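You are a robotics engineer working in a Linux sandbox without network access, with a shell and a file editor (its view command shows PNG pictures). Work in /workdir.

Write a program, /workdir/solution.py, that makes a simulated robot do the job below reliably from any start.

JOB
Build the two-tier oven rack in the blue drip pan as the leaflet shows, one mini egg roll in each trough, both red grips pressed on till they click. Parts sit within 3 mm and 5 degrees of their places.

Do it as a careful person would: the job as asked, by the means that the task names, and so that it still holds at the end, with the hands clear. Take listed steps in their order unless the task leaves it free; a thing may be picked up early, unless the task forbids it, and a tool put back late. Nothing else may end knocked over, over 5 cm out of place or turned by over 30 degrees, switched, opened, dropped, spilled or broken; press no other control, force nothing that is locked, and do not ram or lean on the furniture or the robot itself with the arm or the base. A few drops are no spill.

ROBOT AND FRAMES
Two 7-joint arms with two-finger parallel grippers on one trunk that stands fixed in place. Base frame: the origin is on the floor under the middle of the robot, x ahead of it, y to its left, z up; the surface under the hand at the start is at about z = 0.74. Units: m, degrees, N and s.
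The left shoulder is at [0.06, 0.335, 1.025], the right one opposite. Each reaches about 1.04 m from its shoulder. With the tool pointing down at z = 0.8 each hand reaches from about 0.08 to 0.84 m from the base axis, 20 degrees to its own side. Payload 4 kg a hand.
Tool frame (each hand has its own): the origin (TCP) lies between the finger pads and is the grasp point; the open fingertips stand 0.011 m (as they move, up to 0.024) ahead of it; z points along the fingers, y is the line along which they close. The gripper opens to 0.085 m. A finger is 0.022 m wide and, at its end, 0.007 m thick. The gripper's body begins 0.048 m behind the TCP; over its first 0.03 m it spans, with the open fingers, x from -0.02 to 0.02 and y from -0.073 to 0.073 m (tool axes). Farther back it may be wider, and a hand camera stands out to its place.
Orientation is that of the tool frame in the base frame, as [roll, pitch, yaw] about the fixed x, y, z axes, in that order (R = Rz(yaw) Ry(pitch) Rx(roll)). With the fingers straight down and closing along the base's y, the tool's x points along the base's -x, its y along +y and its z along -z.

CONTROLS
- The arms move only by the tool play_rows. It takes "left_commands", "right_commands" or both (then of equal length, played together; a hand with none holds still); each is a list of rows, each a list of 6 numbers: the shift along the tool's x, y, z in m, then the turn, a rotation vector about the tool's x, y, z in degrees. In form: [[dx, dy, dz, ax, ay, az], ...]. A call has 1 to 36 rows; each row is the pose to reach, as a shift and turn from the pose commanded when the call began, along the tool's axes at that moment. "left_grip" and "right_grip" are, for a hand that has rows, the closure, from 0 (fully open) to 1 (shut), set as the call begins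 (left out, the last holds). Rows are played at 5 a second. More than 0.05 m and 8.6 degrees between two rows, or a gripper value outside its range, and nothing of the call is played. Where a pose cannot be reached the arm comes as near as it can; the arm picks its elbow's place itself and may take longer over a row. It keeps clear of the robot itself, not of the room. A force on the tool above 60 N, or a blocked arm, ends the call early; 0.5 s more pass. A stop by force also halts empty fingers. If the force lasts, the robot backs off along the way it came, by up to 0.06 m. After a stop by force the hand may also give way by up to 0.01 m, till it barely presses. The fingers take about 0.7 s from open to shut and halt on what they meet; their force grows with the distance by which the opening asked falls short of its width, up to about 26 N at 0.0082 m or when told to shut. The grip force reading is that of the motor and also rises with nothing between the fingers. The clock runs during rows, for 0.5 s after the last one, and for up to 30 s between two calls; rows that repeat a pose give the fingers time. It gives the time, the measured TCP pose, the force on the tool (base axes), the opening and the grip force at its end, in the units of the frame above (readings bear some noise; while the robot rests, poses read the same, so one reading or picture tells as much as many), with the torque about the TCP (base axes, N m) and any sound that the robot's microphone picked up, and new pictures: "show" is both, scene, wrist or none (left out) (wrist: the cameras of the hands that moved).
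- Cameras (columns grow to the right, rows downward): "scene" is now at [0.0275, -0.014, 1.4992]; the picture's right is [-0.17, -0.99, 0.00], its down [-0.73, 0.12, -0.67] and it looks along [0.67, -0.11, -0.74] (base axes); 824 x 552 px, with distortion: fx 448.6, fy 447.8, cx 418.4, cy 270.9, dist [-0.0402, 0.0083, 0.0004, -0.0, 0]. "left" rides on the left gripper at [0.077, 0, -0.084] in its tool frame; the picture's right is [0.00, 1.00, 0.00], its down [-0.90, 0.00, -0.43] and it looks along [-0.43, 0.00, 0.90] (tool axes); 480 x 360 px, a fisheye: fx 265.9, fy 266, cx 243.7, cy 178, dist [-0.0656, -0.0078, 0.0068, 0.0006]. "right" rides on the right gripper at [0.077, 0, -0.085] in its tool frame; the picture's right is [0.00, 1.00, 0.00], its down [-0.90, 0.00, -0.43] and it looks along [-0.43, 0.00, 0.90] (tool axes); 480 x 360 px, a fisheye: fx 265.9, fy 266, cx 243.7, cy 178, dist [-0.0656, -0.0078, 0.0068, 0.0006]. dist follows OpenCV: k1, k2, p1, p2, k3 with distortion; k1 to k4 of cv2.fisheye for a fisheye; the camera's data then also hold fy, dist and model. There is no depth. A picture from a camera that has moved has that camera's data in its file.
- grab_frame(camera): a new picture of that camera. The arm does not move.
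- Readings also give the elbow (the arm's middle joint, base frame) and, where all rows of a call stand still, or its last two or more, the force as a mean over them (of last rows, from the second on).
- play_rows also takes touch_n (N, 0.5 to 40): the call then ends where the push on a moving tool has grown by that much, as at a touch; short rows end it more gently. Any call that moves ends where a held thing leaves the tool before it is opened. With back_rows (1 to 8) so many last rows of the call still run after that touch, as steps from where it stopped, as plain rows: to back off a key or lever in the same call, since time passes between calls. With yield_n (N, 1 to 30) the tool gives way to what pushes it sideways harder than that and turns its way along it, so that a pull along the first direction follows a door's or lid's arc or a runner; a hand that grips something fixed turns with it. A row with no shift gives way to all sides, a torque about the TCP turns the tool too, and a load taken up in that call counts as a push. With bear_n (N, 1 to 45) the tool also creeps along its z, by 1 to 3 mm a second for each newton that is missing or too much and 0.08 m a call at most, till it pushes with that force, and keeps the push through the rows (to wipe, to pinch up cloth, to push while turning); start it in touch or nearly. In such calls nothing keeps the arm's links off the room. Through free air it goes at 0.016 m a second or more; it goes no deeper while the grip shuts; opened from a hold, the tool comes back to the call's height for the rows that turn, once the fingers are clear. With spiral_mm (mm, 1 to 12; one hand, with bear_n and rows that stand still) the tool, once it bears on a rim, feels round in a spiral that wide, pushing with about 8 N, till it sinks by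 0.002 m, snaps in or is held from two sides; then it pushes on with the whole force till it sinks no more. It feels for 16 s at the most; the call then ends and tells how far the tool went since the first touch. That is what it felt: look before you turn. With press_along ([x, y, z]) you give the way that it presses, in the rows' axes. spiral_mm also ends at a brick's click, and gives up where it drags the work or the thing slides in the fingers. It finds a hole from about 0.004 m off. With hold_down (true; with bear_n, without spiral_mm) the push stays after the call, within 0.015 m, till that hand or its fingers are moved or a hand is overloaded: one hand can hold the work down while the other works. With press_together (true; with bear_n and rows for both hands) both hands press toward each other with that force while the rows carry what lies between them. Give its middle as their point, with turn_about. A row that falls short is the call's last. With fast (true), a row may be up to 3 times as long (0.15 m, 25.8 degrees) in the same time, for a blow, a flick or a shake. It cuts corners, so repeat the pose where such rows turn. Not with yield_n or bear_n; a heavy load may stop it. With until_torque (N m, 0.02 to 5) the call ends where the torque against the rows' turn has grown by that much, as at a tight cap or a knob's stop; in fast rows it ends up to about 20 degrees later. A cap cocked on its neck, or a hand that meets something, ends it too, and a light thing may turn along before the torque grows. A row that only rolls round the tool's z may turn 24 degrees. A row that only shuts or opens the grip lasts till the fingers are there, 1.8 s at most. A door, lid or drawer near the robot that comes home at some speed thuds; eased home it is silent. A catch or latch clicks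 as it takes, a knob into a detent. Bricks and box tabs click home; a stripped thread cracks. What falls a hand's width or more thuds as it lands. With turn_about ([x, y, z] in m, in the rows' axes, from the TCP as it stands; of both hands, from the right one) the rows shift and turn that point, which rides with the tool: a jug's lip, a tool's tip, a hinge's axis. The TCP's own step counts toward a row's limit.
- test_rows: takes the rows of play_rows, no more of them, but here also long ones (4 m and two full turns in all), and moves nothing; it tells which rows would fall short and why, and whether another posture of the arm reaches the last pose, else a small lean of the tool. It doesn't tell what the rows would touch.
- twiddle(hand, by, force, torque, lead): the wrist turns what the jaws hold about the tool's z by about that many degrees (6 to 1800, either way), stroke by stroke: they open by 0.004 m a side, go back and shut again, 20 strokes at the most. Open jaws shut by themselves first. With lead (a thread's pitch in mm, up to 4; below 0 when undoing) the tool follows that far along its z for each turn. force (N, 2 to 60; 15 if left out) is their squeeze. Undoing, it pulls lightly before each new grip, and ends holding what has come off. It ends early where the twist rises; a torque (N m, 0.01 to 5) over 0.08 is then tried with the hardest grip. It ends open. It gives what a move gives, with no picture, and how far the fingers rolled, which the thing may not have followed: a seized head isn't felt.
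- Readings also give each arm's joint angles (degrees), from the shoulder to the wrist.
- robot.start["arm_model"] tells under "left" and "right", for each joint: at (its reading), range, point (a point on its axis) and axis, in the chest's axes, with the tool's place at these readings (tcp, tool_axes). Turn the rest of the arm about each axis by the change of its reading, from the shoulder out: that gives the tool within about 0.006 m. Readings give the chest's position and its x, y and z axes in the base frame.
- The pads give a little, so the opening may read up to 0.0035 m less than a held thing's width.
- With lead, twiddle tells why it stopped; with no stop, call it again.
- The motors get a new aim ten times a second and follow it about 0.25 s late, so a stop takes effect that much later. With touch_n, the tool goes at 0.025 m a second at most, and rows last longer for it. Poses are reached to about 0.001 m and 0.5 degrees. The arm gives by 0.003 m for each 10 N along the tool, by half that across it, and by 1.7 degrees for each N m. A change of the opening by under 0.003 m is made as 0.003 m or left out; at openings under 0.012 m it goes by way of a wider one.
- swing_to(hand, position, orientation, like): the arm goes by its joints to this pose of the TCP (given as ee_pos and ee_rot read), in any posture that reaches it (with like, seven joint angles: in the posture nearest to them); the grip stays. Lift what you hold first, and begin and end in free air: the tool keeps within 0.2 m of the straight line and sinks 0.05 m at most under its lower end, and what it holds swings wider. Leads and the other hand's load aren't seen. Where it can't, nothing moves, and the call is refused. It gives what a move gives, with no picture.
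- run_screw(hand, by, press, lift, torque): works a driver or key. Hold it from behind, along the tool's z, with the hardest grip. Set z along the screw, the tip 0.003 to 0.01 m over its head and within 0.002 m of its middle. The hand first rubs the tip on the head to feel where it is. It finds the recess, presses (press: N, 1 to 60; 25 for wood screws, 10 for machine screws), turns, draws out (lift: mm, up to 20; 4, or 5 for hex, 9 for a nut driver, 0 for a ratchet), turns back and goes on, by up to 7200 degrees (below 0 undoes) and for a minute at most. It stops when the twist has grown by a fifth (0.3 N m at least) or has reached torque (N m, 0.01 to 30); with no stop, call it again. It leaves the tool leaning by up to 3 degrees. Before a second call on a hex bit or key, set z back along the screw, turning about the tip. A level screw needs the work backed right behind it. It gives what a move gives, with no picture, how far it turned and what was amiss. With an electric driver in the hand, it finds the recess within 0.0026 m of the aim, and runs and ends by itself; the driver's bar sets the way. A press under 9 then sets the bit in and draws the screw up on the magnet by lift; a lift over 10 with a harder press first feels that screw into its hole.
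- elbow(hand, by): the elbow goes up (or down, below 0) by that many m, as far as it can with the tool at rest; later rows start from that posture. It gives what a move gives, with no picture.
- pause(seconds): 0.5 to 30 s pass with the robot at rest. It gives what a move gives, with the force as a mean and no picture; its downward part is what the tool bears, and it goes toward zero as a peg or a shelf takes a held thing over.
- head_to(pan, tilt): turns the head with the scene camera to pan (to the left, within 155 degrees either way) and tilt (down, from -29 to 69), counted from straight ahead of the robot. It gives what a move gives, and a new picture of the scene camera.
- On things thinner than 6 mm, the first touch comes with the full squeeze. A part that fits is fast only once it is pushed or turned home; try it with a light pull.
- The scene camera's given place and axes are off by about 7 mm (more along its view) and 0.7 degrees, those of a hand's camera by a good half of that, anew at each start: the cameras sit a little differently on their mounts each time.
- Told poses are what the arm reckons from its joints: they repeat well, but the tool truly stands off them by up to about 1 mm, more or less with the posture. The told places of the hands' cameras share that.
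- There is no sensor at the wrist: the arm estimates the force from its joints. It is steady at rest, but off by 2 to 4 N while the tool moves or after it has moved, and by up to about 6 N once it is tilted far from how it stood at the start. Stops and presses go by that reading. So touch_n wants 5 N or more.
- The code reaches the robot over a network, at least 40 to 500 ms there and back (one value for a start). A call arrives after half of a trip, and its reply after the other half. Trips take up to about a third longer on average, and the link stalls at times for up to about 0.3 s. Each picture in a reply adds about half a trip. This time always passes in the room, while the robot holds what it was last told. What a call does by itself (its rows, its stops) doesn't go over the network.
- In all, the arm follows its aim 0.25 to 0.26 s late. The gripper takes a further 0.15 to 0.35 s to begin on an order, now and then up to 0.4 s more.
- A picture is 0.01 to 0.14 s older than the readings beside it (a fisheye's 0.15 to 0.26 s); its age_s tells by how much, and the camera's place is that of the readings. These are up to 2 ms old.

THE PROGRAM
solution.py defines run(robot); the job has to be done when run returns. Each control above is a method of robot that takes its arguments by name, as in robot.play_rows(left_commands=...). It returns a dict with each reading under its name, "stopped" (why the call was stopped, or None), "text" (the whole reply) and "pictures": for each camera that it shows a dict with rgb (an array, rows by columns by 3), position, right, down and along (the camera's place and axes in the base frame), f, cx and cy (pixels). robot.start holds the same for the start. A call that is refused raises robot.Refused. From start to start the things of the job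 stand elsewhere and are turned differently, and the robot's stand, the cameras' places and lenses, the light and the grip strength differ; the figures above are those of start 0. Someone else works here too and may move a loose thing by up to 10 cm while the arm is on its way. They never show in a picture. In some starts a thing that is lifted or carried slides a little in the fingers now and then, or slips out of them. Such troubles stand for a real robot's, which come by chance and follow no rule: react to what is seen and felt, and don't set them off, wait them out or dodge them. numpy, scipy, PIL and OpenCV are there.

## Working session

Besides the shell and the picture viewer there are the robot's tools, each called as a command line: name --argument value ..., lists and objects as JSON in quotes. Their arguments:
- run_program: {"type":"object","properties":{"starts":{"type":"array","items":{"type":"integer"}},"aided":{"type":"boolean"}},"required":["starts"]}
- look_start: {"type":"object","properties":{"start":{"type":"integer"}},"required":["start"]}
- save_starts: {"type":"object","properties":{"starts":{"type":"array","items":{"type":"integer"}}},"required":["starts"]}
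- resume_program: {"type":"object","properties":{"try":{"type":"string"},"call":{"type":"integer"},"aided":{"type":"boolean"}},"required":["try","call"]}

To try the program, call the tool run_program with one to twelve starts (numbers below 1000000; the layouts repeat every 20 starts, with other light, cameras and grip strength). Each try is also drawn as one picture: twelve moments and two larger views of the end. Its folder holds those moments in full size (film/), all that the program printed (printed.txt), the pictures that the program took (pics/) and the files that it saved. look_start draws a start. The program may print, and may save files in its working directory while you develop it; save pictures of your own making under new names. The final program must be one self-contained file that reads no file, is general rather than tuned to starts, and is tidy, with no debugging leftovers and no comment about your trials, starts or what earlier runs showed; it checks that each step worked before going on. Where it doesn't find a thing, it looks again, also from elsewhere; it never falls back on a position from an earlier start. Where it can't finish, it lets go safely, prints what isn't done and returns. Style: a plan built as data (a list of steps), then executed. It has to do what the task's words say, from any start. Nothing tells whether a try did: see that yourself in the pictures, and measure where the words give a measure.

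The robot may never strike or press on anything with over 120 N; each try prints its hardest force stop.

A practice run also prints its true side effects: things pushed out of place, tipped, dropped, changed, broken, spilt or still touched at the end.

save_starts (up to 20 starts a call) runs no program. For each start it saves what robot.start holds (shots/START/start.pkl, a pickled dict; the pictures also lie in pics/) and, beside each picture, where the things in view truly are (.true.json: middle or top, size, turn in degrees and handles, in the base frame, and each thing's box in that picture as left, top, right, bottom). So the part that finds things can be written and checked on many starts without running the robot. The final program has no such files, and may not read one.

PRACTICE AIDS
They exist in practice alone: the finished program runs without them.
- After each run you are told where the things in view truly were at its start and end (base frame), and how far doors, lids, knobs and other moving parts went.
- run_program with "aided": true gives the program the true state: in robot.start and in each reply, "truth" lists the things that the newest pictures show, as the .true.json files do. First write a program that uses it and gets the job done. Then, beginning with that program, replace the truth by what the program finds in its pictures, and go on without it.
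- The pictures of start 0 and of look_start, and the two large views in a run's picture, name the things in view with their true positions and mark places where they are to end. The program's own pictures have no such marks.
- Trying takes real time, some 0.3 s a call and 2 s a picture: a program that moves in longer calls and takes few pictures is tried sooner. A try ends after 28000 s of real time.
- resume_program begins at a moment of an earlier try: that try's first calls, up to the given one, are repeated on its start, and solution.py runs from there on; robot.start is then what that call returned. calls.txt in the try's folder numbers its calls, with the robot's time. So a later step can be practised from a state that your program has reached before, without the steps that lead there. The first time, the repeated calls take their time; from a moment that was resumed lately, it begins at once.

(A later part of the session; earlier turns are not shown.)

```bash
cd /workdir; ls; cat mk.sh; wc -l src/*.py dev.py; cat src/a_geometry.py src/b_shapes.py
```

```text
__pycache__
dev.py
main.py
mk.sh
pics
runs
shots
solution.py
src
start0
tmp
xlib.py
xvis.py
#!/bin/sh
# mk.sh dev|final
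cd /workdir; cat src/a_*.py src/b_*.py src/c_*.py src/d_*.py src/e_*.py > main.py
if [ "$1" = final ]; then cp main.py solution.py; else cat main.py dev.py > solution.py; fi
python -c "import solution"
   76 src/a_geometry.py
  170 src/b_shapes.py
  202 src/c_vision.py
  162 src/d_arm.py
  479 src/e_job.py
   85 dev.py
 1174 total
"""Builds the two-tier egg roll rack in its drip pan with the right arm and that hand's camera.

Parts are found by matching their outlines to the camera's pictures. Every step of PLAN looks at its
part, chooses a grasp that suits both ends of the move, seats the part by touch and looks at the result.
"""
from dataclasses import dataclass
from functools import cache
from itertools import product, takewhile
from operator import itemgetter

import cv2
import numpy as np
from numpy.linalg import inv, norm
from scipy.spatial.transform import Rotation

MM = 1e-3
TABLE = 0.74
X, Y, Z = np.eye(3)


class Trouble(Exception):
    """Something did not go as planned; the step starts over from a fresh look."""


# ---------------------------------------------------------------- poses (4 x 4 matrices)

def moved(offset):
    pose = np.eye(4)
    pose[:3, 3] = offset
    return pose


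def turned(axes, degrees):
    pose = np.eye(4)
    pose[:3, :3] = Rotation.from_euler(axes, degrees, degrees=True).as_matrix()
    return pose


def nudged(twist):
    """The pose of a shift in m followed by a rotation vector in degrees."""
    pose = moved(twist[:3])
    pose[:3, :3] = Rotation.from_rotvec(twist[3:6], degrees=True).as_matrix()
    return pose


def twist_of(pose):
    return np.r_[pose[:3, 3], Rotation.from_matrix(pose[:3, :3]).as_rotvec(degrees=True)]


def carried(pose, points):
    return points @ pose[:3, :3].T + pose[:3, 3]


def raised(pose, height):
    return moved(height * Z) @ pose


def backed(tool, distance):
    return tool @ moved(-distance * Z)


def apart(a, b):
    """Distance in m and angle in degrees between two poses."""
    twist = twist_of(inv(a) @ b)
    return norm(twist[:3]), norm(twist[3:])


def near_angle(angle, middle):
    return (angle - middle + 180) % 360 - 180 + middle


def beyond(value, low, high, scale):
    """A cost that is zero between low and high and reaches one at scale outside them."""
    return (np.maximum(0, np.maximum(low - value, value - high)) / scale) ** 2


# ---------------------------------------------------------------- shapes (convex pieces, given in mm)

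def box(xs, ys, zs):
    return np.array(list(product(xs, ys, zs))) * MM


def rings(x, y, *levels):
    """Upright circles about (x, y), one for each (z, radius)."""
    angles = np.radians(np.arange(0, 360, 18))
    return np.array([(x + r * np.cos(a), y + r * np.sin(a), z) for z, r in levels for a in angles]) * MM


def rounded(half_x, half_y, radius, z):
    angles = np.radians([0, 22, 45, 68, 90])
    return np.array([(sx * (half_x - radius + radius * np.cos(a)), sy * (half_y - radius + radius * np.sin(a)), z)
                     for sx, sy, a in product((1, -1), (1, -1), angles)]) * MM


def wire(corners, radius):
    """One piece for each straight stretch of a bent wire."""
    corners = np.array(corners, float)
    pieces = []
    for start, end in zip(corners, corners[1:]):
        section = Rotation.align_vectors([end - start], [Z])[0].apply(rings(0, 0, (0, radius))[::2])
        pieces.append(np.vstack([section + start * MM, section + end * MM]))
    return pieces


SOCKETS = [(100, 58), (-100, 58), (-100, -58), (100, -58)]


def rack_bars(levels, inner=0):
    sides = [box((-100, 100), (y - 1.6, y + 1.6), levels) for y in (-58, 58)]
    return sides + [box((x - 1.6, x + 1.6), (np.sign(y) * inner, y), levels) for x, y in SOCKETS]


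def rack_wires(radius, low, high):
    xs = [-100, *range(-88, 89, 22), 100]
    return [piece for y in (-25, 25)
            for piece in wire([(x, y, low if x % 44 == 22 else high) for x in xs], radius)]


def rack_body():
    sockets = [rings(x, y, (0, 8.7), (25.5, 8.7)) for x, y in SOCKETS]
    return sockets + rack_bars((15, 23.3)) + rack_wires(1.6, 6.5, 22)


def rack_handles():
    loop = [(-15.6, 23), (-15.6, 40.6), (-12.6, 43.6), (12.6, 43.6), (15.6, 40.6), (15.6, 23)]
    return [piece for x in (-100, 100) for piece in wire([(x, y, z) for y, z in loop], 1.6)]


def rack_tabs(levels):
    return [box((x - 1.6, x + 1.6), (-12, 12), levels) for x in (-100, 100)]


def fingertip(gap):
    """How far the fingertips stand ahead of the TCP at this opening."""
    return 0.011 + 0.935 * (np.sqrt(0.05715 ** 2 - (gap / 2 - 0.0049) ** 2) - 0.04304)


def finger_pieces(gap):
    half, tip = gap / 2 / MM, fingertip(gap) / MM
    links = [[(11, 0, 7.5, tip), (11, 0, 7.5, tip - 38)],
             [(7, 6, 10, tip - 9), (7, 6, 14, tip - 42)],
             [(16, 1, 14, tip - 41), (20, 7 - half, 24 - half, -92)],
             [(14, 12, 31, tip - 45), (14, 12, 33, tip - 56), (14, 30 - half, 70 - half, -78)]]
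    return [np.vstack([box((-x, x), (side * (half + inner), side * (half + outer)), (z,))
                       for x, inner, outer, z in link]) for side in (1, -1) for link in links]


PALM = box((-28, 28), (-40, 40), (-64, -90))
WRIST = np.vstack([rings(0, 0, *[(z, 46) for z in (-90, -130, -180, -240, -310)])[::2],
                   box((55, 100), (-22, 22), (-72, -115))])

# Each shade is high on its part and low on whatever the part may lie on.
WOOD = np.array([190.0, 148.0, 99.0])


def blueness(r, g, b):
    return b - r


def blackness(r, g, b):
    return np.minimum(np.minimum(r, g), b) - 1.5 * np.maximum(np.maximum(r, g), b)


def greyness(r, g, b):
    return 2 * (b - 0.52 * r)


def redness(r, g, b):
    return r + b - 2 * g


def creaminess(r, g, b):
    return 3 * np.minimum(g - 0.78 * r, r - b)


@dataclass(frozen=True)
class Hold:
    """One way to take a part: the jaws close along axis, their tips depth past point."""
    axis: tuple
    width: float
    opening: float
    depth: float
    point: tuple = (0, 0, 0)
    shut_to: float = 0.0


def round_about(axis, first, angles):
    return [tuple(turned(axis, angle)[:3, :3] @ first) for angle in angles]


@dataclass(frozen=True, eq=False)
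class Shape:
    name: str
    count: int
    shade: callable
    solid: list              # pieces that fill the part
    rests: list              # poses in which it may lie, above the table
    holds: list = ()
    faces: list = None       # pieces that show its shade, where the rest only mirrors the room
    rounding: float = 0.001
    standoff: float = 0.055  # how far the hand stays back to look at it


RACK_HOLDS = [Hold(tuple(Y), 0.054, 0.066, 0.014, (0, 0, 0.022))]
FLAT, ON_END = turned('y', 90), turned('x', 90)

PAN = Shape('drip pan', 1, blueness, [np.vstack([rounded(115.7, 74, 12.5, 17), rounded(114.5, 72.8, 12, 1)])],
            [np.eye(4)])
LOWER = Shape('lower rack', 1, blackness, rack_body() + rack_handles(), [np.eye(4)], RACK_HOLDS, standoff=0.11)
UPPER = Shape('upper rack', 1, greyness, rack_body() + rack_tabs((23, 43)), [np.eye(4)], RACK_HOLDS, standoff=0.1,
              faces=[rings(x, y, (25.3, 8.9)) for x, y in SOCKETS] + rack_bars((22.8,), inner=12)
              + rack_wires(1.1, 7.3, 22.7) + rack_tabs((42.8,)))
ROLL = Shape('egg roll', 8, creaminess,
             [rings(0, 0, *[(side * z, r) for side in (1, -1)
                            for z, r in ((35.5, 13.4), (41.1, 11.7), (43.5, 7.7))])[:, ::-1]],
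             [moved(0.017 * Z)],
             [Hold(axis, 0.026, 0.036, 0.007, shut_to=0.022) for axis in round_about('x', Y, range(-21, 22, 7))],
             rounding=0.012)
LEG = Shape('leg', 4, greyness, [rings(0, 0, (-23, 7.5), (23, 7.5)), rings(0, 0, (-37, 3.5), (37, 3.5))],
            [moved(0.043 * Z)],
            [Hold(axis, 0.015, 0.03, 0.01, (0, 0, 0.005)) for axis in round_about('z', Y, range(0, 180, 10))],
            faces=[rings(0, 0, (23, 7.5)), rings(0, 0, (36.5, 3))], rounding=0.003)
GRIP = Shape('red grip', 2, redness,
             [np.vstack([rounded(4 + 4 * np.cos(a), 18 + 4 * np.cos(a), 4 * np.cos(a), side * (10 + 4 * np.sin(a)))
                         for side in (1, -1) for a in np.radians([0, 30, 60, 90])])],
             [moved(0.008 * Z) @ FLAT, moved(0.014 * Z), moved(0.022 * Z) @ ON_END],
             [Hold(tuple(X), 0.016, 0.03, 0.006), Hold(tuple(Y), 0.044, 0.056, 0.005),
              Hold(tuple(Z), 0.028, 0.04, 0.005)],
             rounding=0.004)


@dataclass(eq=False)
class Part:
    shape: Shape
    pose: np.ndarray
    built: bool = False

    @property
    def place(self):
        return self.pose[:3, 3]

    @property
    def bottom(self):
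        return carried(self.pose, np.vstack(self.shape.solid))[:, 2].min()
```

```bash
cd /workdir; cat src/c_vision.py src/d_arm.py
```

```text
# ---------------------------------------------------------------- seeing

@dataclass
class Lens:
    """What is learnt about the hand camera: its offset from the told pose and its colour balance."""
    offset: np.ndarray
    gains: np.ndarray = 1.0


class View:
    """One fisheye picture with the poses of the camera and the hand that took it."""

    def __init__(self, picture, tool, gap, lens):
        self.picture, self.tool, self.gap, self.lens = picture, tool, gap, lens
        axes = Rotation.from_matrix(np.c_[picture['right'], picture['down'], picture['along']])
        self.told = nudged(np.r_[picture['position'], axes.as_rotvec(degrees=True)])
        rows, columns = np.indices(picture['rgb'].shape[:2])
        self.blind = np.hypot(columns - picture['cx'], rows - picture['cy']) > 250
        self.blind[:4] = self.blind[-4:] = self.blind[:, :4] = self.blind[:, -4:] = True
        self.blind |= self.cover(finger_pieces(gap) + [PALM], tool, 3)

    @property
    def camera(self):
        return self.told @ self.lens.offset

    def shade(self, shape):
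        """The picture in the shape's shade, relative to the brightness round about."""
        rgb = (self.picture['rgb'] * self.lens.gains).astype(np.float32)
        return shape.shade(*rgb.transpose(2, 0, 1)) / (cv2.GaussianBlur(rgb.max(axis=2), (0, 0), 10) + 30)

    def pixels(self, points):
        """Where points given in the camera's frame show in the picture."""
        lens = self.picture
        off_axis = np.hypot(points[..., 0], points[..., 1]) + 1e-12
        angle = np.minimum(np.arctan2(off_axis, points[..., 2]), 1.5)
        scale = angle * np.polyval([*lens['dist'][::-1], 1], angle ** 2) / off_axis
        return points[..., :2] * scale[..., None] * (lens['f'], lens['fy']) + (lens['cx'], lens['cy'])

    def rims(self, pieces, pose):
        """The outline of each piece as a closed chain of points in the camera's frame, some 3 px apart."""
        to_camera = inv(self.camera) @ pose
        for piece in pieces:
            points = carried(to_camera, piece)
            middle = points.mean(axis=0) / norm(points.mean(axis=0))
            depth = points @ middle
            if middle[2] < 0.1 or depth.min() < 0.005:
                continue
            across = np.array([middle[2], 0, -middle[0]]) / np.hypot(middle[0], middle[2])
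            flat = points @ np.c_[across, np.cross(middle, across)] / depth[:, None] * self.picture['f']
            hull = cv2.convexHull(flat.astype(np.float32), returnPoints=False).ravel()
            hull = np.r_[hull, hull[0]]
            length = np.r_[0, np.cumsum(norm(np.diff(flat[hull], axis=0), axis=1))]
            stops = np.linspace(0, length[-1], max(12, int(length[-1] / 3)), endpoint=False)
            yield np.stack([np.interp(stops, length, column) for column in points[hull].T], axis=1)

    def fill(self, rims):
        mask = np.zeros(self.picture['rgb'].shape[:2], np.uint8)
        for rim in rims:
            cv2.fillPoly(mask, [np.round(self.pixels(rim) * 8).astype(np.int32)], 1, shift=3)
        return mask

    def cover(self, pieces, pose, margin):
        return cv2.dilate(self.fill(self.rims(pieces, pose)), np.ones((margin, margin), np.uint8)) > 0

    def outline(self, pieces, pose, hidden):
        """Points on the visible silhouette (in the part's frame), their pixels and outward normals."""
        rims = list(self.rims(pieces, pose))
        if not rims:
            return np.zeros((0, 3)), np.zeros((0, 2)), np.zeros((0, 2))
        chains = [self.pixels(rim) for rim in rims]
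        along = np.vstack([np.roll(chain, -1, 0) - np.roll(chain, 1, 0) for chain in chains])
        normals = along[:, ::-1] * (1, -1) / (norm(along, axis=1, keepdims=True) + 1e-9)
        pixels, inside = np.vstack(chains), self.fill(rims)
        seen = (sample(hidden, pixels) == 0) & (sample(inside, pixels + 2 * normals) == 0)
        seen &= sample(inside, pixels + 3.5 * normals) == 0
        return carried(inv(pose) @ self.camera, np.vstack(rims)[seen]), pixels[seen], normals[seen]


def sample(image, pixels):
    """The image's values at these pixels: nearest for masks, interpolated otherwise."""
    if image.dtype != np.float32:
        columns, rows = np.moveaxis(np.round(pixels).astype(int).clip(0, np.array(image.shape[::-1]) - 1), -1, 0)
        return image[rows, columns]
    if not pixels.size:
        return np.zeros(pixels.shape[:-1], np.float32)
    return cv2.remap(image, pixels.astype(np.float32), None, cv2.INTER_CUBIC, borderMode=cv2.BORDER_REPLICATE)


def edges_near(shade, pixels, normals, span):
    """How far out along each normal the shade falls most steeply; NaN where it does not fall."""
    steps = np.arange(-span - 1, span + 1.1, 0.5)
    lines = pixels[:, None] + steps[:, None] * normals[:, None]
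    sideways = normals[:, None, ::-1] * (1, -1)
    profile = sum(sample(shade, lines + k * sideways) for k in (-1, 0, 1)) / 3
    fall, steps = profile[:, :-3] - profile[:, 3:], (steps[:-3] + steps[3:]) / 2
    before, here, after = fall[:, :-2], fall[:, 1:-1], fall[:, 2:]
    peaks = (here >= before) & (here > after) & (here > 0.07)
    best = np.arange(len(pixels)), np.argmax(peaks * here * np.exp(-0.5 * (steps[1:-1] / span) ** 2), axis=1)
    fine = 0.25 * (before - after)[best] / np.minimum((before - 2 * here + after)[best], -1e-9)
    return np.where(peaks[best], steps[1:-1][best[1]] + fine, np.nan)


@dataclass
class Match:
    pose: np.ndarray
    share: float             # the share of the visible outline that lies on an edge
    count: int               # the number of outline points that do
    lens_offset: np.ndarray


def match(views, shape, pose, slack, covers=(), pivot=None, lens_slack=np.zeros(6), spans=(8, 5, 3, 2, 2)):
    """Moves the shape from pose till its outline lies on the edges of the views.

    slack is how far it may be off along and about the pivot's axes (m, degrees), lens_slack the same
    for the camera on its mount; covers are parts that may hide it.
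    """
    pivot = moved(pose[:3, 3]) if pivot is None else pivot
    scales = np.r_[slack, lens_slack, 0.3]
    free = np.flatnonzero(scales)
    shades = [view.shade(shape) for view in views]
    hidden = [view.blind | view.cover([carried(part.pose, piece) for part in covers for piece in part.shape.solid],
                                      np.eye(4), 5) for view in views]
    cameras = [view.camera for view in views]

    def unpack(state):
        values = np.zeros(len(scales))
        values[free] = state * scales[free]
        return pivot @ nudged(values[:6]) @ inv(pivot) @ pose, nudged(values[6:12]), values[12]

    def misses(state):
        guess, offset, swell = unpack(state)
        return np.concatenate([
            ((view.pixels(carried(inv(camera @ offset) @ guess, points)) - edges) * normals).sum(axis=1) + swell
            for view, camera, (points, edges, normals) in zip(views, cameras, pairs)])

    state = np.zeros(len(free))
    for span in spans:
        guess, offset, _ = unpack(state)
        pairs, visible = [], 0
        for view, camera, shade, mask in zip(views, cameras, shades, hidden):
            points, pixels, normals = view.outline(shape.faces or shape.solid,
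                                                   camera @ inv(camera @ offset) @ guess, mask)
            out = edges_near(shade, pixels, normals, span)
            hit = ~np.isnan(out)
            pairs.append((points[hit], (pixels + out[:, None] * normals)[hit], normals[hit]))
            visible += len(points)
        for _ in range(3):
            miss = misses(state)
            slopes = np.stack([(misses(state + step) - miss) / 1e-3 for step in 1e-3 * np.eye(len(free))], axis=1)
            weights = 1 / (1 + (miss / max(0.6, span / 4)) ** 2)
            state -= np.linalg.solve(slopes.T @ (slopes * weights[:, None]) + np.eye(len(free)),
                                     slopes.T @ (weights * miss) + state)
    guess, offset, _ = unpack(state)
    count = int((abs(misses(state)) < 1.2).sum())
    return Match(guess, count / max(visible, 1), count, offset)


CELL = 0.002
AREA = np.stack(np.meshgrid(np.arange(0.12, 1.0, CELL), np.arange(-0.8, 0.45, CELL), indexing='ij'), axis=-1)


def plan_view(views, shape, height):
    """The shape's shade on a level plane over AREA, as the views that see each spot agree on it."""
    points = np.dstack([AREA, np.full(AREA.shape[:2], height)])
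    total, seen = np.zeros((2, *AREA.shape[:2]), np.float32)
    for view in views:
        pixels = view.pixels(carried(inv(view.camera), points))
        weight = ~sample(view.blind, pixels) / norm(points - view.camera[:3, 3], axis=2) ** 4
        total += weight * sample(view.shade(shape).clip(-0.8, 0.6), pixels)
        seen += weight
    unseen = seen == 0
    plan = total / (seen + unseen)
    plan[unseen] = np.median(plan[~unseen])
    return plan


def stencil(pieces, pose):
    """A filter that gives the mean inside the pieces' plan less the mean just around it."""
    half = int(norm(carried(pose, np.vstack(pieces))[:, :2], axis=1).max() / CELL) + 6
    mask = np.zeros((2 * half + 1,) * 2, np.uint8)
    for piece in pieces:
        corners = (carried(pose, piece)[:, 1::-1] / CELL + half) * 8
        cv2.fillConvexPoly(mask, cv2.convexHull(np.round(corners).astype(np.int32)), 1, shift=3)
    around = cv2.dilate(mask, np.ones((9, 9), np.uint8)) - cv2.dilate(mask, np.ones((3, 3), np.uint8))
    return (mask / mask.sum() - around / around.sum()).astype(np.float32)


def likely_poses(views, shape, rest, count):
    """The spots and turns at which the shape, lying as rest says, best fits the views."""
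    pieces = shape.faces or shape.solid
    points = carried(rest, np.vstack(pieces))
    plan = plan_view(views, shape, np.median(points[:, 2]))
    radius = norm(points[:, :2], axis=1).max()
    yaws = np.linspace(0, 180, int(radius / 0.002), endpoint=False)
    fits = np.stack([cv2.filter2D(plan, -1, stencil(pieces, turned('z', yaw) @ rest)) for yaw in yaws])
    best = fits.max(axis=0)
    for _ in range(count):
        spot = np.unravel_index(best.argmax(), best.shape)
        yield moved([*AREA[spot], 0]) @ turned('z', yaws[fits[(slice(None), *spot)].argmax()]) @ rest
        best[norm(AREA - AREA[spot], axis=2) < min(radius, 0.03)] = -1


# ---------------------------------------------------------------- reach and clearance
# A stance is [x, y, z, heading, lean, tilt]: the camera looks toward heading, and lean raises it.

SHOULDER = np.array([0.06, -0.335, 1.025])
UPPER_ARM, FOREARM, HAND = 0.421, 0.314, 0.309
EASY_HEADING = -155          # the middle of the last joint's travel
DOWN = turned('y', 180)
CAMERA = np.array([0.077, 0, -0.085])
SIGHT = np.array([-0.31, 0, 0.95])   # a ray of the camera that passes well clear of the fingers


def stance_of(tool, heading=EASY_HEADING):
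    angles = Rotation.from_matrix((tool @ DOWN)[:3, :3]).as_euler('ZYX', degrees=True)
    return np.r_[tool[:3, 3], near_angle(angles[0], heading), angles[1:]]


def tool_at(stance):
    return moved(stance[:3]) @ turned('ZYX', stance[3:]) @ DOWN


def stances_between(corners, stride):
    stances = []
    for start, end in zip(corners, corners[1:]):
        count = int(max(norm((end - start)[:3]) / stride, abs(end - start)[3:].sum() / 7.5)) + 1
        stances += [*np.linspace(start, end, count + 1)[1:], end]
    return stances


def strain(tool):
    """A cost that grows as this pose takes the arm's joints toward their ends; huge beyond them."""
    arm = tool[:3, 3] - HAND * tool[:3, 2] - SHOULDER
    span = norm(arm)
    if not 0.272 < span < 0.722:
        return 100 + beyond(span, 0.272, 0.722, 0.01)
    arm /= span
    along = (span ** 2 + FOREARM ** 2 - UPPER_ARM ** 2) / (2 * span * FOREARM)
    forearm = along * arm - np.sqrt((1 - along ** 2) / (1 - arm[2] ** 2)) * (Z - arm[2] * arm)
    bend = np.degrees(np.arccos(np.clip(forearm @ tool[:3, 2], -1, 1)))
    heading = near_angle(np.degrees(np.arctan2(-tool[0, 1], tool[1, 1])), EASY_HEADING)
    return (beyond(span, 0.33, 0.68, 0.03) + beyond(bend, 25, 100, 10) + 100 * (bend > 115)
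            + beyond(heading - EASY_HEADING, -120, 130, 35) + 100 * (abs(heading - EASY_HEADING) > 172))


@cache
def hand_points(gap):
    fingers = [np.linspace(piece[:4], piece[-4:], 5).reshape(-1, 3) for piece in finger_pieces(gap)]
    return np.vstack([*fingers, PALM, WRIST])


@cache
def blocks(shape):
    """Middles and half sizes of the boxes round a shape's pieces, and points spread over them."""
    low, high = (np.array([end(piece, axis=0) for piece in shape.solid]) for end in (np.min, np.max))
    points = np.array(list(product(*np.linspace(low.min(axis=0), high.max(axis=0), 5).T)))
    return (low + high) / 2, (high - low) / 2, points


def crowding(points, parts, margin):
    """A cost for each part that these points come nearer to than margin."""
    cost = 0
    for part in parts:
        middles, halves, spread = blocks(part.shape)
        local = carried(inv(part.pose), points)
        local = local[((local > spread[0] - margin) & (local < spread[-1] + margin)).all(axis=1)]
        if len(local):
            out = abs(local[:, None] - middles) - halves + part.shape.rounding
            gap = (norm(np.maximum(out, 0), axis=2) + np.minimum(out.max(axis=2), 0)).min() - part.shape.rounding
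            cost += min(beyond(gap, margin, np.inf, margin / 2), 30)
    return cost


# ---------------------------------------------------------------- the arm

class Arm:
    def __init__(self, robot):
        self.robot, self.reading = robot, robot.start
        self.lens = Lens(np.eye(4))
        self.heard = ''

    def pose_of(self, side):
        return moved(self.reading[side + '_ee_pos']) @ turned('xyz', self.reading[side + '_ee_rot'])

    @property
    def tool(self):
        return self.pose_of('right')

    @property
    def stance(self):
        return stance_of(self.tool, EASY_HEADING + self.reading['right_joint angles'][6])

    @property
    def gap(self):
        return self.reading['right_finger_gap']

    @property
    def squeeze(self):
        return self.reading['right_gripper_force']

    def play(self, rows, side='right', **options):
        """Plays the rows and tells whether a touch ended them."""
        try:
            self.reading = self.robot.play_rows(**{side + '_commands': np.array(rows, float).tolist()}, **options)
        except self.robot.Refused as refusal:
            raise Trouble(f'a move was refused: {refusal}')
        self.heard += ''.join(line for line in self.reading['text'].splitlines() if line.startswith('heard'))
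        stopped = self.reading['stopped']
        if stopped and 'spiral_mm' not in options and 'as much as was asked' not in stopped:
            raise Trouble(stopped)
        return bool(stopped)

    def follow(self, corners, stride=0.04, **options):
        """Goes through these stances in straight stretches; tells whether a touch stopped it."""
        tools = [tool_at(stance) for stance in stances_between([self.stance, *corners], stride)]
        while tools:
            rows = [twist_of(inv(self.tool) @ tool) for tool in tools[:36]]
            rows = list(takewhile(lambda row: norm(row[3:]) < 165, rows))
            if self.play(rows, **options):
                return True
            tools = tools[len(rows):]
        return False

    def glide(self, *tools, **options):
        heading = self.stance[3]
        return self.follow([stance_of(tool, heading) for tool in tools], **options)

    def settle(self, tool, within=0.003):
        """Goes straight to this pose, and makes up for what it falls short."""
        for _ in range(3):
            distance, angle = apart(self.tool, tool)
            if distance < within and angle < 500 * within:
                return
            self.glide(tool)
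        if apart(self.tool, tool)[0] > 0.004:
            raise Trouble('the arm did not get there')

    def touch(self, *tools, force, stride=0.002):
        return self.glide(*tools, stride=stride, touch_n=force)

    def bear(self, force, rows, **options):
        """Pushes straight down with this force."""
        self.play(np.zeros((rows, 6)), bear_n=force, press_along=(-self.tool[2, :3]).tolist(), **options)

    def open_to(self, gap):
        self.play(np.zeros((1, 6)), right_grip=closure(gap))

    def look(self):
        self.play(np.zeros((1, 6)), show='wrist')
        return View(self.reading['pictures']['right'], self.tool, self.gap, self.lens)

    def park_left(self, place):
        """Takes the left hand level out of the right one's way."""
        tool = self.pose_of('left')
        shift = tool[:3, :3].T @ np.r_[place - tool[:2, 3], 0]
        self.play(np.linspace(np.zeros(6), np.r_[shift, 0, 0, 0], int(norm(shift) / 0.04) + 2)[1:], side='left')
        if norm(self.pose_of('left')[:2, 3] - place) > 0.08:
            raise Trouble('the left hand is in the way')


def closure(gap):
    return float(np.clip(1 - gap / 0.0852, 0, 1))
```

```bash
cd /workdir; cat src/e_job.py
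```

```text
# ---------------------------------------------------------------- what the robot knows of the table

def obstacle(xs, ys, zs, rounding=0.001):
    return Shape('obstacle', 0, None, [box(xs, ys, zs)], [], rounding=rounding)


LEAFLET = obstacle((0, 200), (-330, 330), (0, 310))
TRUNK = obstacle((-200, 130), (-200, 200), (0, 1700), 0.05)
SUPPORTS = {ROLL: obstacle((-72, 72), (-38, 38), (-17, -5)), LEG: obstacle((-25, 25), (-25, 25), (-43, -23), 0.008)}

SURVEYS = [[(0.46, 0.08, 1.0, -90, 15, 0), (0.46, -0.12, 1.0, -90, 15, 0),
            (0.44, -0.32, 1.0, -90, 15, 0), (0.58, -0.53, 1.0, -90, 15, 0)],
           [(0.64, -0.5, 1.02, -180, 15, 0), (0.42, -0.48, 0.98, -180, 0, 0), (0.52, -0.2, 1.02, -180, 20, 0),
            (0.42, -0.15, 0.98, -180, 0, 0), (0.42, 0.1, 0.98, -180, 0, 0), (0.55, 0.14, 0.98, -200, 25, 0)]]
CALIBRATION = [(-60, 15, 0.3), (-60, -10, 0.19), (-150, 30, 0.2), (-150, -20, 0.24), (-240, -10, 0.19),
               (-240, 15, 0.3)]          # heading, lean and distance


def lying(shift, turn):
    """The slack of a part whose height and level are set by what it rests on."""
    return np.array([shift, shift, 0.0003, 0, 0, turn])


def convincing(found):
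    return found.share > 0.6 and found.count >= 12


class Bench:
    """The parts as last seen, and the moves and looks that keep clear of them."""

    def __init__(self, robot):
        self.arm = Arm(robot)
        self.table = TABLE
        self.parts, self.fixtures = [], [Part(TRUNK, np.eye(4))]
        self.held = self.in_hand = None
        self.front = 0.5         # at this x the hand passes in front of the leaflet

    def one(self, shape):
        return next(part for part in self.parts if part.shape is shape)

    def loose(self, shape):
        return [part for part in self.parts if part.shape is shape and not part.built]

    def others(self, *skipped):
        return [part for part in self.parts + self.fixtures if part not in (self.held, *skipped)]

    def bulk(self, gap):
        """Points that stand for the hand and its load, in the tool's frame."""
        load = [carried(self.in_hand, blocks(self.held.shape)[2])] if self.held else []
        return np.vstack([hand_points(round(gap, 3)), *load])

    def travel(self, tool, gap=None):
        """Goes up, across and down to this pose, as low as is clear, and round the front if need be."""
        start, end = self.arm.stance, stance_of(tool)
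        points, others = self.bulk(max(self.arm.gap, gap or 0)), self.others()
        best, lowest = (np.inf, None), max(start[2], end[2])
        for height, detour in product(lowest + np.arange(0, 0.2, 0.015), (0, 1)):
            cost = 15 * (height - lowest) + 0.4 * detour
            if cost > best[0]:
                continue
            across = [np.r_[stance[:2], height, stance[3:]] for stance in (start, end)]
            if detour:
                across[1:1] = [np.r_[self.front, stance[1:]] for stance in across]
            tools = [tool_at(stance) for stance in stances_between([across[0], *across], 0.025)]
            cost += sum(crowding(carried(t, points), others, 0.016) + (strain(t) > 100) for t in tools)
            best = min(best, (cost, across), key=itemgetter(0))
        self.arm.follow([*best[1], end], **({'right_grip': closure(gap)} if gap else {}))
        self.arm.settle(tool)

    def look(self):
        view = self.arm.look()
        if self.held:
            self.held.pose = view.tool @ self.in_hand
        return view

    def look_at(self, point, distance, heading, lean=15):
        """Looks at a point from about this side, as far as reach and room allow."""
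        def tool_for(angles):
            turn = tool_at([0, 0, 0, *angles, 0])
            return moved(point - carried(turn, CAMERA + distance * SIGHT)) @ turn

        def cost(angles):
            tool = tool_for(angles)
            return (((angles[0] - heading) / 40) ** 2 + ((angles[1] - lean) / 25) ** 2 + strain(tool)
                    + crowding(carried(tool, self.bulk(self.arm.gap)), self.others(), 0.02))

        self.travel(tool_for(min(product(range(-300, 1, 15), range(-30, 41, 10)), key=cost)))
        return self.look()

    def covers(self, part, pose):
        return [other for other in self.parts if other is not part
                and other.place[2] > pose[2, 3] - 0.002 and norm(other.place - pose[:3, 3]) < 0.25]

    def seen(self, part, view, slack):
        """Corrects the part's pose from the view, if it shows there."""
        found = match([view], part.shape, part.pose, slack, self.covers(part, part.pose))
        if convincing(found):
            part.pose = found.pose
        return convincing(found)

    def relocate(self, part, view, slack):
        """Corrects the part's pose from the view; where it doesn't show, looks for it anew."""
        if self.seen(part, view, slack):
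            return
        if not self.seen(part, self.look_at(part.place, 0.24, self.arm.stance[3]), slack):
            self.survey([part.shape])
            raise Trouble(f'the {part.shape.name} was not where it had been')
        self.travel(view.tool)

    def search(self, shape, views):
        """The loose parts of this shape that the views show."""
        built = [part for part in self.parts if part.shape is shape and part.built]
        wanted, finds = shape.count - len(built), []
        for rest in shape.rests:
            for pose in likely_poses(views, shape, raised(rest, self.table), shape.count + 4):
                found = match(views, shape, pose, np.array([0.01, 0.01, 0.002, 0, 0, 10]))
                if found.share > 0.75 and found.count >= 12:
                    found.pose[2, 3] = pose[2, 3]
                    finds.append(found)
        parts = []
        for found in sorted(finds, key=lambda found: -found.share):
            if all(norm(found.pose[:2, 3] - part.place[:2]) > 0.022 for part in parts + built):
                parts.append(Part(shape, facing(found.pose, X if shape is ROLL else -Y)))
        return parts[:wanted]

    def survey(self, shapes):
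        """Looks the whole table over for these shapes, and once more from elsewhere for those not seen."""
        for stances in SURVEYS:
            views = []
            for stance in stances:
                self.travel(tool_at(stance), None if self.held else 0.085)
                views.append(self.look())
            self.arm.lens.gains = wood_gains(views)
            for shape in list(shapes):
                self.parts = [part for part in self.parts if part not in self.loose(shape)]
                self.parts += self.search(shape, views)
            shapes = [shape for shape in shapes if not self.loose(shape)]
            if not shapes:
                return
        raise Trouble('found no ' + ' and no '.join(shape.name for shape in shapes))

    def calibrate(self):
        """Learns the camera's true place on the hand, and the table's height, from views round the lower rack."""
        rack = self.one(LOWER)
        views = [self.look_at(rack.place + 0.02 * Z, distance, heading, lean)
                 for heading, lean, distance in CALIBRATION]
        found = match(views, LOWER, rack.pose, np.array([0.01, 0.01, 0.002, 0, 0, 5]),
                      lens_slack=np.repeat([0.005, 0.5], 3), spans=(14, 10, 8, 6, 4, 3, 2, 2))
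        if found.share < 0.8:
            raise Trouble('the views of the lower rack do not agree')
        self.arm.lens.offset = self.arm.lens.offset @ found.lens_offset
        self.table = found.pose[2, 3]


def facing(pose, direction):
    """Of a part's two like ends, the pose with its x axis toward direction."""
    return pose if pose[:3, 0] @ direction >= 0 else turned_about(pose, 180)


def turned_about(pose, yaw):
    return moved(pose[:3, 3]) @ turned('z', yaw) @ moved(-pose[:3, 3]) @ pose


def wood_gains(views):
    """Colour gains that bring the table top to the colour WOOD."""
    r, g, b = np.vstack([view.picture['rgb'][~view.blind] for view in views]).T.astype(float)
    wood = (r > g) & (g > 1.15 * b) & (r > 1.6 * b) & (r > 60)
    return WOOD / np.median([r[wood], g[wood], b[wood]], axis=1)


# ---------------------------------------------------------------- handling

@dataclass
class Move:
    """A grasp (the tool in the part's frame) and where it takes the part."""
    cost: float
    hold: Hold
    grasp: np.ndarray
    goal: np.ndarray


def grasps(pose, holds):
    """Every way to come at a part lying so from above: its hold and the tool's pose in the part's frame."""
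    for hold, sign in product(holds, (1, -1)):
        y = sign * pose[:3, :3] @ hold.axis
        if abs(y[2]) < 0.37:
            z = (y[2] * y - Z) / np.sqrt(1 - y[2] ** 2)
            frame = moved(hold.point)
            frame[:3, :3] = pose[:3, :3].T @ np.c_[np.cross(y, z), y, z]
            for lean in range(-50, 51, 5):
                yield hold, backed(frame @ turned('y', lean), fingertip(hold.width) - hold.depth)


def awkwardness(tool, shape, hold, others):
    """What it costs to have the hand at this pose, and just short of it."""
    if tool[2, 2] > -0.6:
        return np.inf
    cost = (np.degrees(np.arccos(-tool[2, 2].clip(-1, 1))) / 35) ** 2 + (tool[2, 1] / 0.25) ** 2
    cost += max(strain(tool), strain(backed(tool, shape.standoff)), strain(raised(tool, 0.09)))
    return cost if cost > 100 else cost + crowding(carried(tool, hand_points(hold.opening)), others, 0.01)


def above_floor(grasp, hold, shape, pose):
    """The grasp, drawn back till the fingertips clear what the part stands on at this pose."""
    reach = hold.opening / 2 + 0.007
    tips = np.array(list(product((-0.011, 0.011), (-reach, reach), (fingertip(hold.width),))))
    tool = pose @ grasp
    short = Part(shape, pose).bottom + 0.002 - carried(tool, tips)[:, 2].min()
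    return backed(grasp, max(0, short) / max(-tool[2, 2], 0.5))


@dataclass
class Step:
    words: str
    shape: Shape
    base: Shape
    offset: tuple            # where the part belongs in the base's frame, in mm


@dataclass
class Fit:
    """How a shape goes home."""
    yaws: tuple              # the turns on its base that are all right
    entry: float             # how far above its place it first meets the base
    hover: float             # how far above its place it waits for a last look
    within: tuple            # how near its place it has to be seen afterward, in m and degrees


FITS = {LOWER: Fit((0, 180), 0.015, 0.07, (0.0015, 1.2)),
        ROLL: Fit((90,), 0.012, 0.06, (0.0025, 4)),
        LEG: Fit(tuple(range(0, 360, 10)), 0.014, 0.045, (0.003, 5)),
        UPPER: Fit((0, 180), 0.014, 0.04, (0.003, 2)),
        GRIP: Fit((0, 180), 0.016, 0.04, (0.003, 5))}
DITHER = [(0, 0), (0, 0), (1.5, 0), (-1.5, 0), (0, 1.5), (0, -1.5), (2, 2), (-2, -2), (2, -2), (-2, 2)]
IN_HAND_SLACK = np.array([0.003, 0.0003, 0.003, 0.3, 4, 0.3])


class Builder(Bench):
    def best_move(self, part, pose, goals, holds, skipped=()):
        """The least awkward grasp that takes the part from pose to one of the goals."""
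        shape, others = part.shape, self.others(part, *skipped)
        beside = [other for other in others if other.shape is not SUPPORTS.get(shape)]
        starts = []
        for hold, grasp in grasps(pose, holds):
            if (goals[0] @ grasp)[2, 2] < -0.6 or (goals[-1] @ grasp)[2, 2] < -0.6:
                grasp = above_floor(grasp, hold, shape, pose)
                starts.append((awkwardness(pose @ grasp, shape, hold, beside), hold, grasp))
        best = Move(np.inf, None, None, None)
        for cost, hold, grasp in sorted(starts, key=itemgetter(0)):
            if cost >= min(best.cost, 100):
                break
            for goal in goals:
                total = cost + awkwardness(goal @ grasp, shape, hold, others)
                if total < best.cost:
                    best = Move(total, hold, above_floor(grasp, hold, shape, goal), goal)
        return best

    def take(self, part, move):
        """Has a last look at the part, grasps it and lifts it clear."""
        shape, hold = part.shape, move.hold
        if move.cost > 100:
            raise Trouble(f'the {shape.name} is out of reach')
        self.travel(backed(part.pose @ move.grasp, shape.standoff), hold.opening)
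        self.relocate(part, self.look(), lying(0.006, 0 if shape is LEG else 5))
        tool = part.pose @ move.grasp
        self.arm.settle(backed(tool, 0.04), 0.0007)
        if self.arm.touch(tool, force=9, stride=0.005) and apart(self.arm.tool, tool)[0] > 0.003:
            self.arm.glide(backed(tool, shape.standoff))
            raise Trouble(f'the fingers met something on their way to the {shape.name}')
        self.arm.open_to(hold.shut_to)
        if not self.holding(hold):
            self.let_go(hold.opening, shape.standoff)
            raise Trouble(f'the fingers did not close on the {shape.name}')
        off = (inv(self.arm.tool) @ tool)[:3, 3] * (1, 0, 1)
        self.held, self.hold, self.origin = part, hold, part.pose
        self.in_hand = moved(off) @ inv(move.grasp)
        self.arm.glide(raised(self.arm.tool, 0.035), stride=0.012)

    def holding(self, hold):
        if hold.shut_to:
            return self.arm.squeeze > 1
        return abs(self.arm.gap - hold.width + 0.001) < 0.004

    def let_go(self, gap, distance):
        if self.held:
            self.held.pose = self.arm.tool @ self.in_hand
        self.held = None
        self.arm.open_to(gap)
        self.arm.settle(backed(self.arm.tool, distance), 0.005)

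    def check_load(self, view):
        """Makes sure that the part is still held, and corrects its pose in the hand."""
        part = self.held
        if not self.holding(self.hold):
            raise Trouble(f'the {part.shape.name} has slipped out of the hand')
        if part.shape is not LEG:
            found = match([view], part.shape, part.pose, IN_HAND_SLACK,
                          pivot=view.tool @ moved((fingertip(self.hold.width) - 0.008) * Z))
            if convincing(found):
                part.pose, self.in_hand = found.pose, inv(view.tool) @ found.pose

    def tool_for(self, goal):
        return goal @ inv(self.in_hand)

    def short_of(self, goal):
        return (self.arm.tool @ self.in_hand)[2, 3] - goal[2, 3]

    def lower(self, goal, entry, force):
        """Lowers the part on to its place till it touches; tells how far above the place it stopped."""
        tool = self.tool_for(goal)
        self.arm.settle(raised(tool, entry + 0.007), 0.0005)
        for _ in range(2):
            self.arm.touch(raised(tool, -0.003), force=force)
            if self.short_of(goal) < 0.003:
                break
        return self.short_of(goal)

    def lay(self, goal, entry):
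        tool = self.tool_for(goal)
        self.arm.settle(raised(tool, entry + 0.015), 0.0007)
        self.arm.touch(raised(tool, 0.0005), force=6, stride=0.004)
        return self.short_of(goal) < 0.004

    def rest(self, goal, entry):
        return self.lower(goal, entry, 7) < 0.003

    def plug(self, goal, entry):
        if self.lower(goal, entry, 8) > 0.007:
            self.arm.bear(8, 3, spiral_mm=6)
        return self.short_of(goal) < 0.007

    def click(self, goal, entry):
        self.arm.heard = ''
        if self.lower(goal, entry, 7) > 0.007:
            return False
        for force in (17, 23, 30):
            self.arm.bear(force, 10)
            if 'snap' in self.arm.heard or 'click' in self.arm.heard:
                return True
        return False

    def seat(self, base, local):
        """Brings the held part to its place on the base, aiming anew after each miss."""
        shape = self.held.shape
        fit = FITS[shape]
        go_home = {ROLL: self.lay, LEG: self.plug, GRIP: self.click}.get(shape, self.rest)
        self.travel(raised(self.tool_for(base.pose @ local), fit.hover))
        for aside in DITHER:
            view = self.look()
            self.check_load(view)
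            self.relocate(base, view, lying(0.002, 1))
            goal = base.pose @ moved(np.r_[aside, 0] * MM) @ local
            if go_home(goal, fit.entry):
                return
            self.arm.glide(raised(self.arm.tool, fit.hover - self.short_of(goal)), stride=0.01)
        raise Trouble(f'the {shape.name} does not go into its place')

    def set_down(self, goal):
        self.travel(raised(self.tool_for(goal), 0.03))
        self.check_load(self.look())
        self.lower(goal, 0.003, 6)
        part = self.held
        self.let_go(self.hold.opening, part.shape.standoff)
        part.pose = goal

    def stage_poses(self, rest):
        """Poses on the stretch of table that the two racks have left free."""
        return [moved([*spot, self.table]) @ turned('z', yaw) @ rest
                for spot, yaw in product(self.stage, range(0, 360, 30))]

    def find_slot(self, grip):
        """Looks at the faces where the grip's slot may be, and turns its pose round if it is on the far one."""
        slot = np.array([(0, y, -0.014) for y in np.linspace(-0.009, 0.009, 7)])
        beside = slot + 0.0048 * X
        for _ in range(2):
            normal = grip.pose[:3, 2]
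            heading = np.degrees(np.arctan2(normal[1], normal[0])) if abs(normal[2]) < 0.5 else EASY_HEADING
            view = self.look_at(grip.place, 0.17, EASY_HEADING + near_angle(2 * (heading - EASY_HEADING), 0) / 2, -15)
            self.relocate(grip, view, lying(0.006, 5))
            toward = (view.camera[:3, 3] - grip.place) @ grip.pose[:3, 2] / norm(view.camera[:3, 3] - grip.place)
            if abs(toward) > 0.3:
                if toward > 0:
                    grip.pose = grip.pose @ turned('y', 180)
                red = view.picture['rgb'][..., 0].astype(np.float32)
                level = [np.median(sample(red, view.pixels(carried(inv(view.camera) @ grip.pose, points))[None]))
                         for points in (slot, beside, beside * (-1, 1, 1))]
                if level[0] > 0.75 * min(level[1:]):
                    grip.pose = grip.pose @ turned('y', 180)
                return
        raise Trouble('the slot of the grip cannot be seen')

    def stand_up(self, grip):
        """Turns the grip over, a quarter turn at a time, till it stands on its slot on the free table."""
        self.find_slot(grip)
        while grip.pose[2, 2] < 0.9:
            flat = abs(grip.pose[2, 0]) > 0.9
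            rests = [GRIP.rests[1]] if flat else [GRIP.rests[0], GRIP.rests[0] @ turned('z', 180)]
            goals = [pose for rest in rests for pose in self.stage_poses(rest)]
            move = self.best_move(grip, grip.pose, goals, GRIP.holds[1:])
            if move.cost > 5.5:
                as_it_lies = moved([*-grip.place[:2], -self.table]) @ grip.pose
                ready = min(self.stage_poses(as_it_lies),
                            key=lambda pose: self.best_move(grip, pose, [move.goal] if move.hold else goals,
                                                            GRIP.holds[1:]).cost)
                if apart(ready, grip.pose)[0] > 0.02 or apart(ready, grip.pose)[1] > 20:
                    move = self.best_move(grip, grip.pose, [ready], GRIP.holds)
            self.take(grip, move)
            self.set_down(move.goal)

    def prepare(self):
        """Finds the parts and learns the camera."""
        self.arm.park_left(np.array([0.35, 0.5]))
        self.parts, self.fixtures = [], self.fixtures[:1]
        self.survey(SHAPES)
        pan, lower, upper = (self.one(shape).place[:2] for shape in (PAN, LOWER, UPPER))
        self.front = pan[0] - 0.03
        self.fixtures.append(Part(LEAFLET, moved([pan[0] + 0.11, pan[1], self.table]) @ turned('y', 25)))
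        self.fixtures += [Part(SUPPORTS[part.shape], part.pose) for part in self.parts if part.shape in SUPPORTS]
        self.stage = [lower + share * (upper - lower) for share in (0.15, 0.4, 0.65)]
        self.calibrate()
        for part in self.parts:
            part.pose[2, 3] += self.table - part.bottom if part.shape not in SUPPORTS else self.table - TABLE
        pan = self.one(PAN)
        self.relocate(pan, self.look_at(pan.place, 0.24, -90), lying(0.01, 5))

    def build(self, step):
        """Takes one part to its place and makes sure that it sits there."""
        shape, fit, base = step.shape, FITS[step.shape], self.one(step.base)
        if not self.loose(shape):
            self.survey([shape])
        part = max(self.loose(shape), key=lambda part: norm(part.place - SHOULDER))
        if shape is GRIP:
            self.stand_up(part)
        places = [moved(np.array(step.offset) * MM) @ turned('z', yaw) for yaw in fit.yaws]
        move = self.best_move(part, part.pose, [base.pose @ place for place in places],
                              shape.holds[:1] if shape is GRIP else shape.holds, [self.one(PAN)])
        self.take(part, move)
        local = inv(base.pose) @ move.goal
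        self.seat(base, local)
        self.let_go(self.hold.width + 0.006, shape.standoff)
        part.pose = base.pose @ local
        view = self.look()
        self.relocate(base, view, lying(0.002, 1))
        shown = self.seen(part, view, lying(0.003, 0 if shape is LEG else 3))
        distance, angle = apart(part.pose, base.pose @ local)
        if distance > fit.within[0] or angle > fit.within[1]:
            raise Trouble(f'the {shape.name} sits {distance / MM:.1f} mm and {angle:.1f} degrees off its place')
        if shape in (LOWER, UPPER):
            part.pose = facing(part.pose, base.pose[:3, 0])
        part.built = True


SHAPES = [PAN, LOWER, UPPER, ROLL, LEG, GRIP]
PLAN = [
    Step('lower rack into the pan', LOWER, PAN, (0, 0, 4)),
    *[Step(f'egg roll into the lower trough at {x} mm', ROLL, LOWER, (x, 0, 25)) for x in (-66, -22, 22, 66)],
    *[Step(f'leg into the socket at {x}, {y} mm', LEG, LOWER, (x, y, 49)) for x, y in SOCKETS],
    Step('upper rack on to the legs', UPPER, LOWER, (0, 0, 72)),
    *[Step(f'red grip on to the tab at {x} mm', GRIP, UPPER, (x, 0, 42)) for x in (-100, 100)],
    *[Step(f'egg roll into the upper trough at {x} mm', ROLL, UPPER, (x, 0, 25)) for x in (-66, 66, -22, 22)],
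]


def run(robot):
    builder = Builder(robot)
    builder.prepare()
    for step in PLAN:
        for attempt in range(3):
            try:
                builder.build(step)
                print('done:', step.words)
                break
            except Trouble as trouble:
                print(f'{step.words}: {trouble}')
                if builder.held:
                    return
        else:
            return
    builder.travel(tool_at((0.42, -0.4, 1.0, -150, 0, 0)))
```

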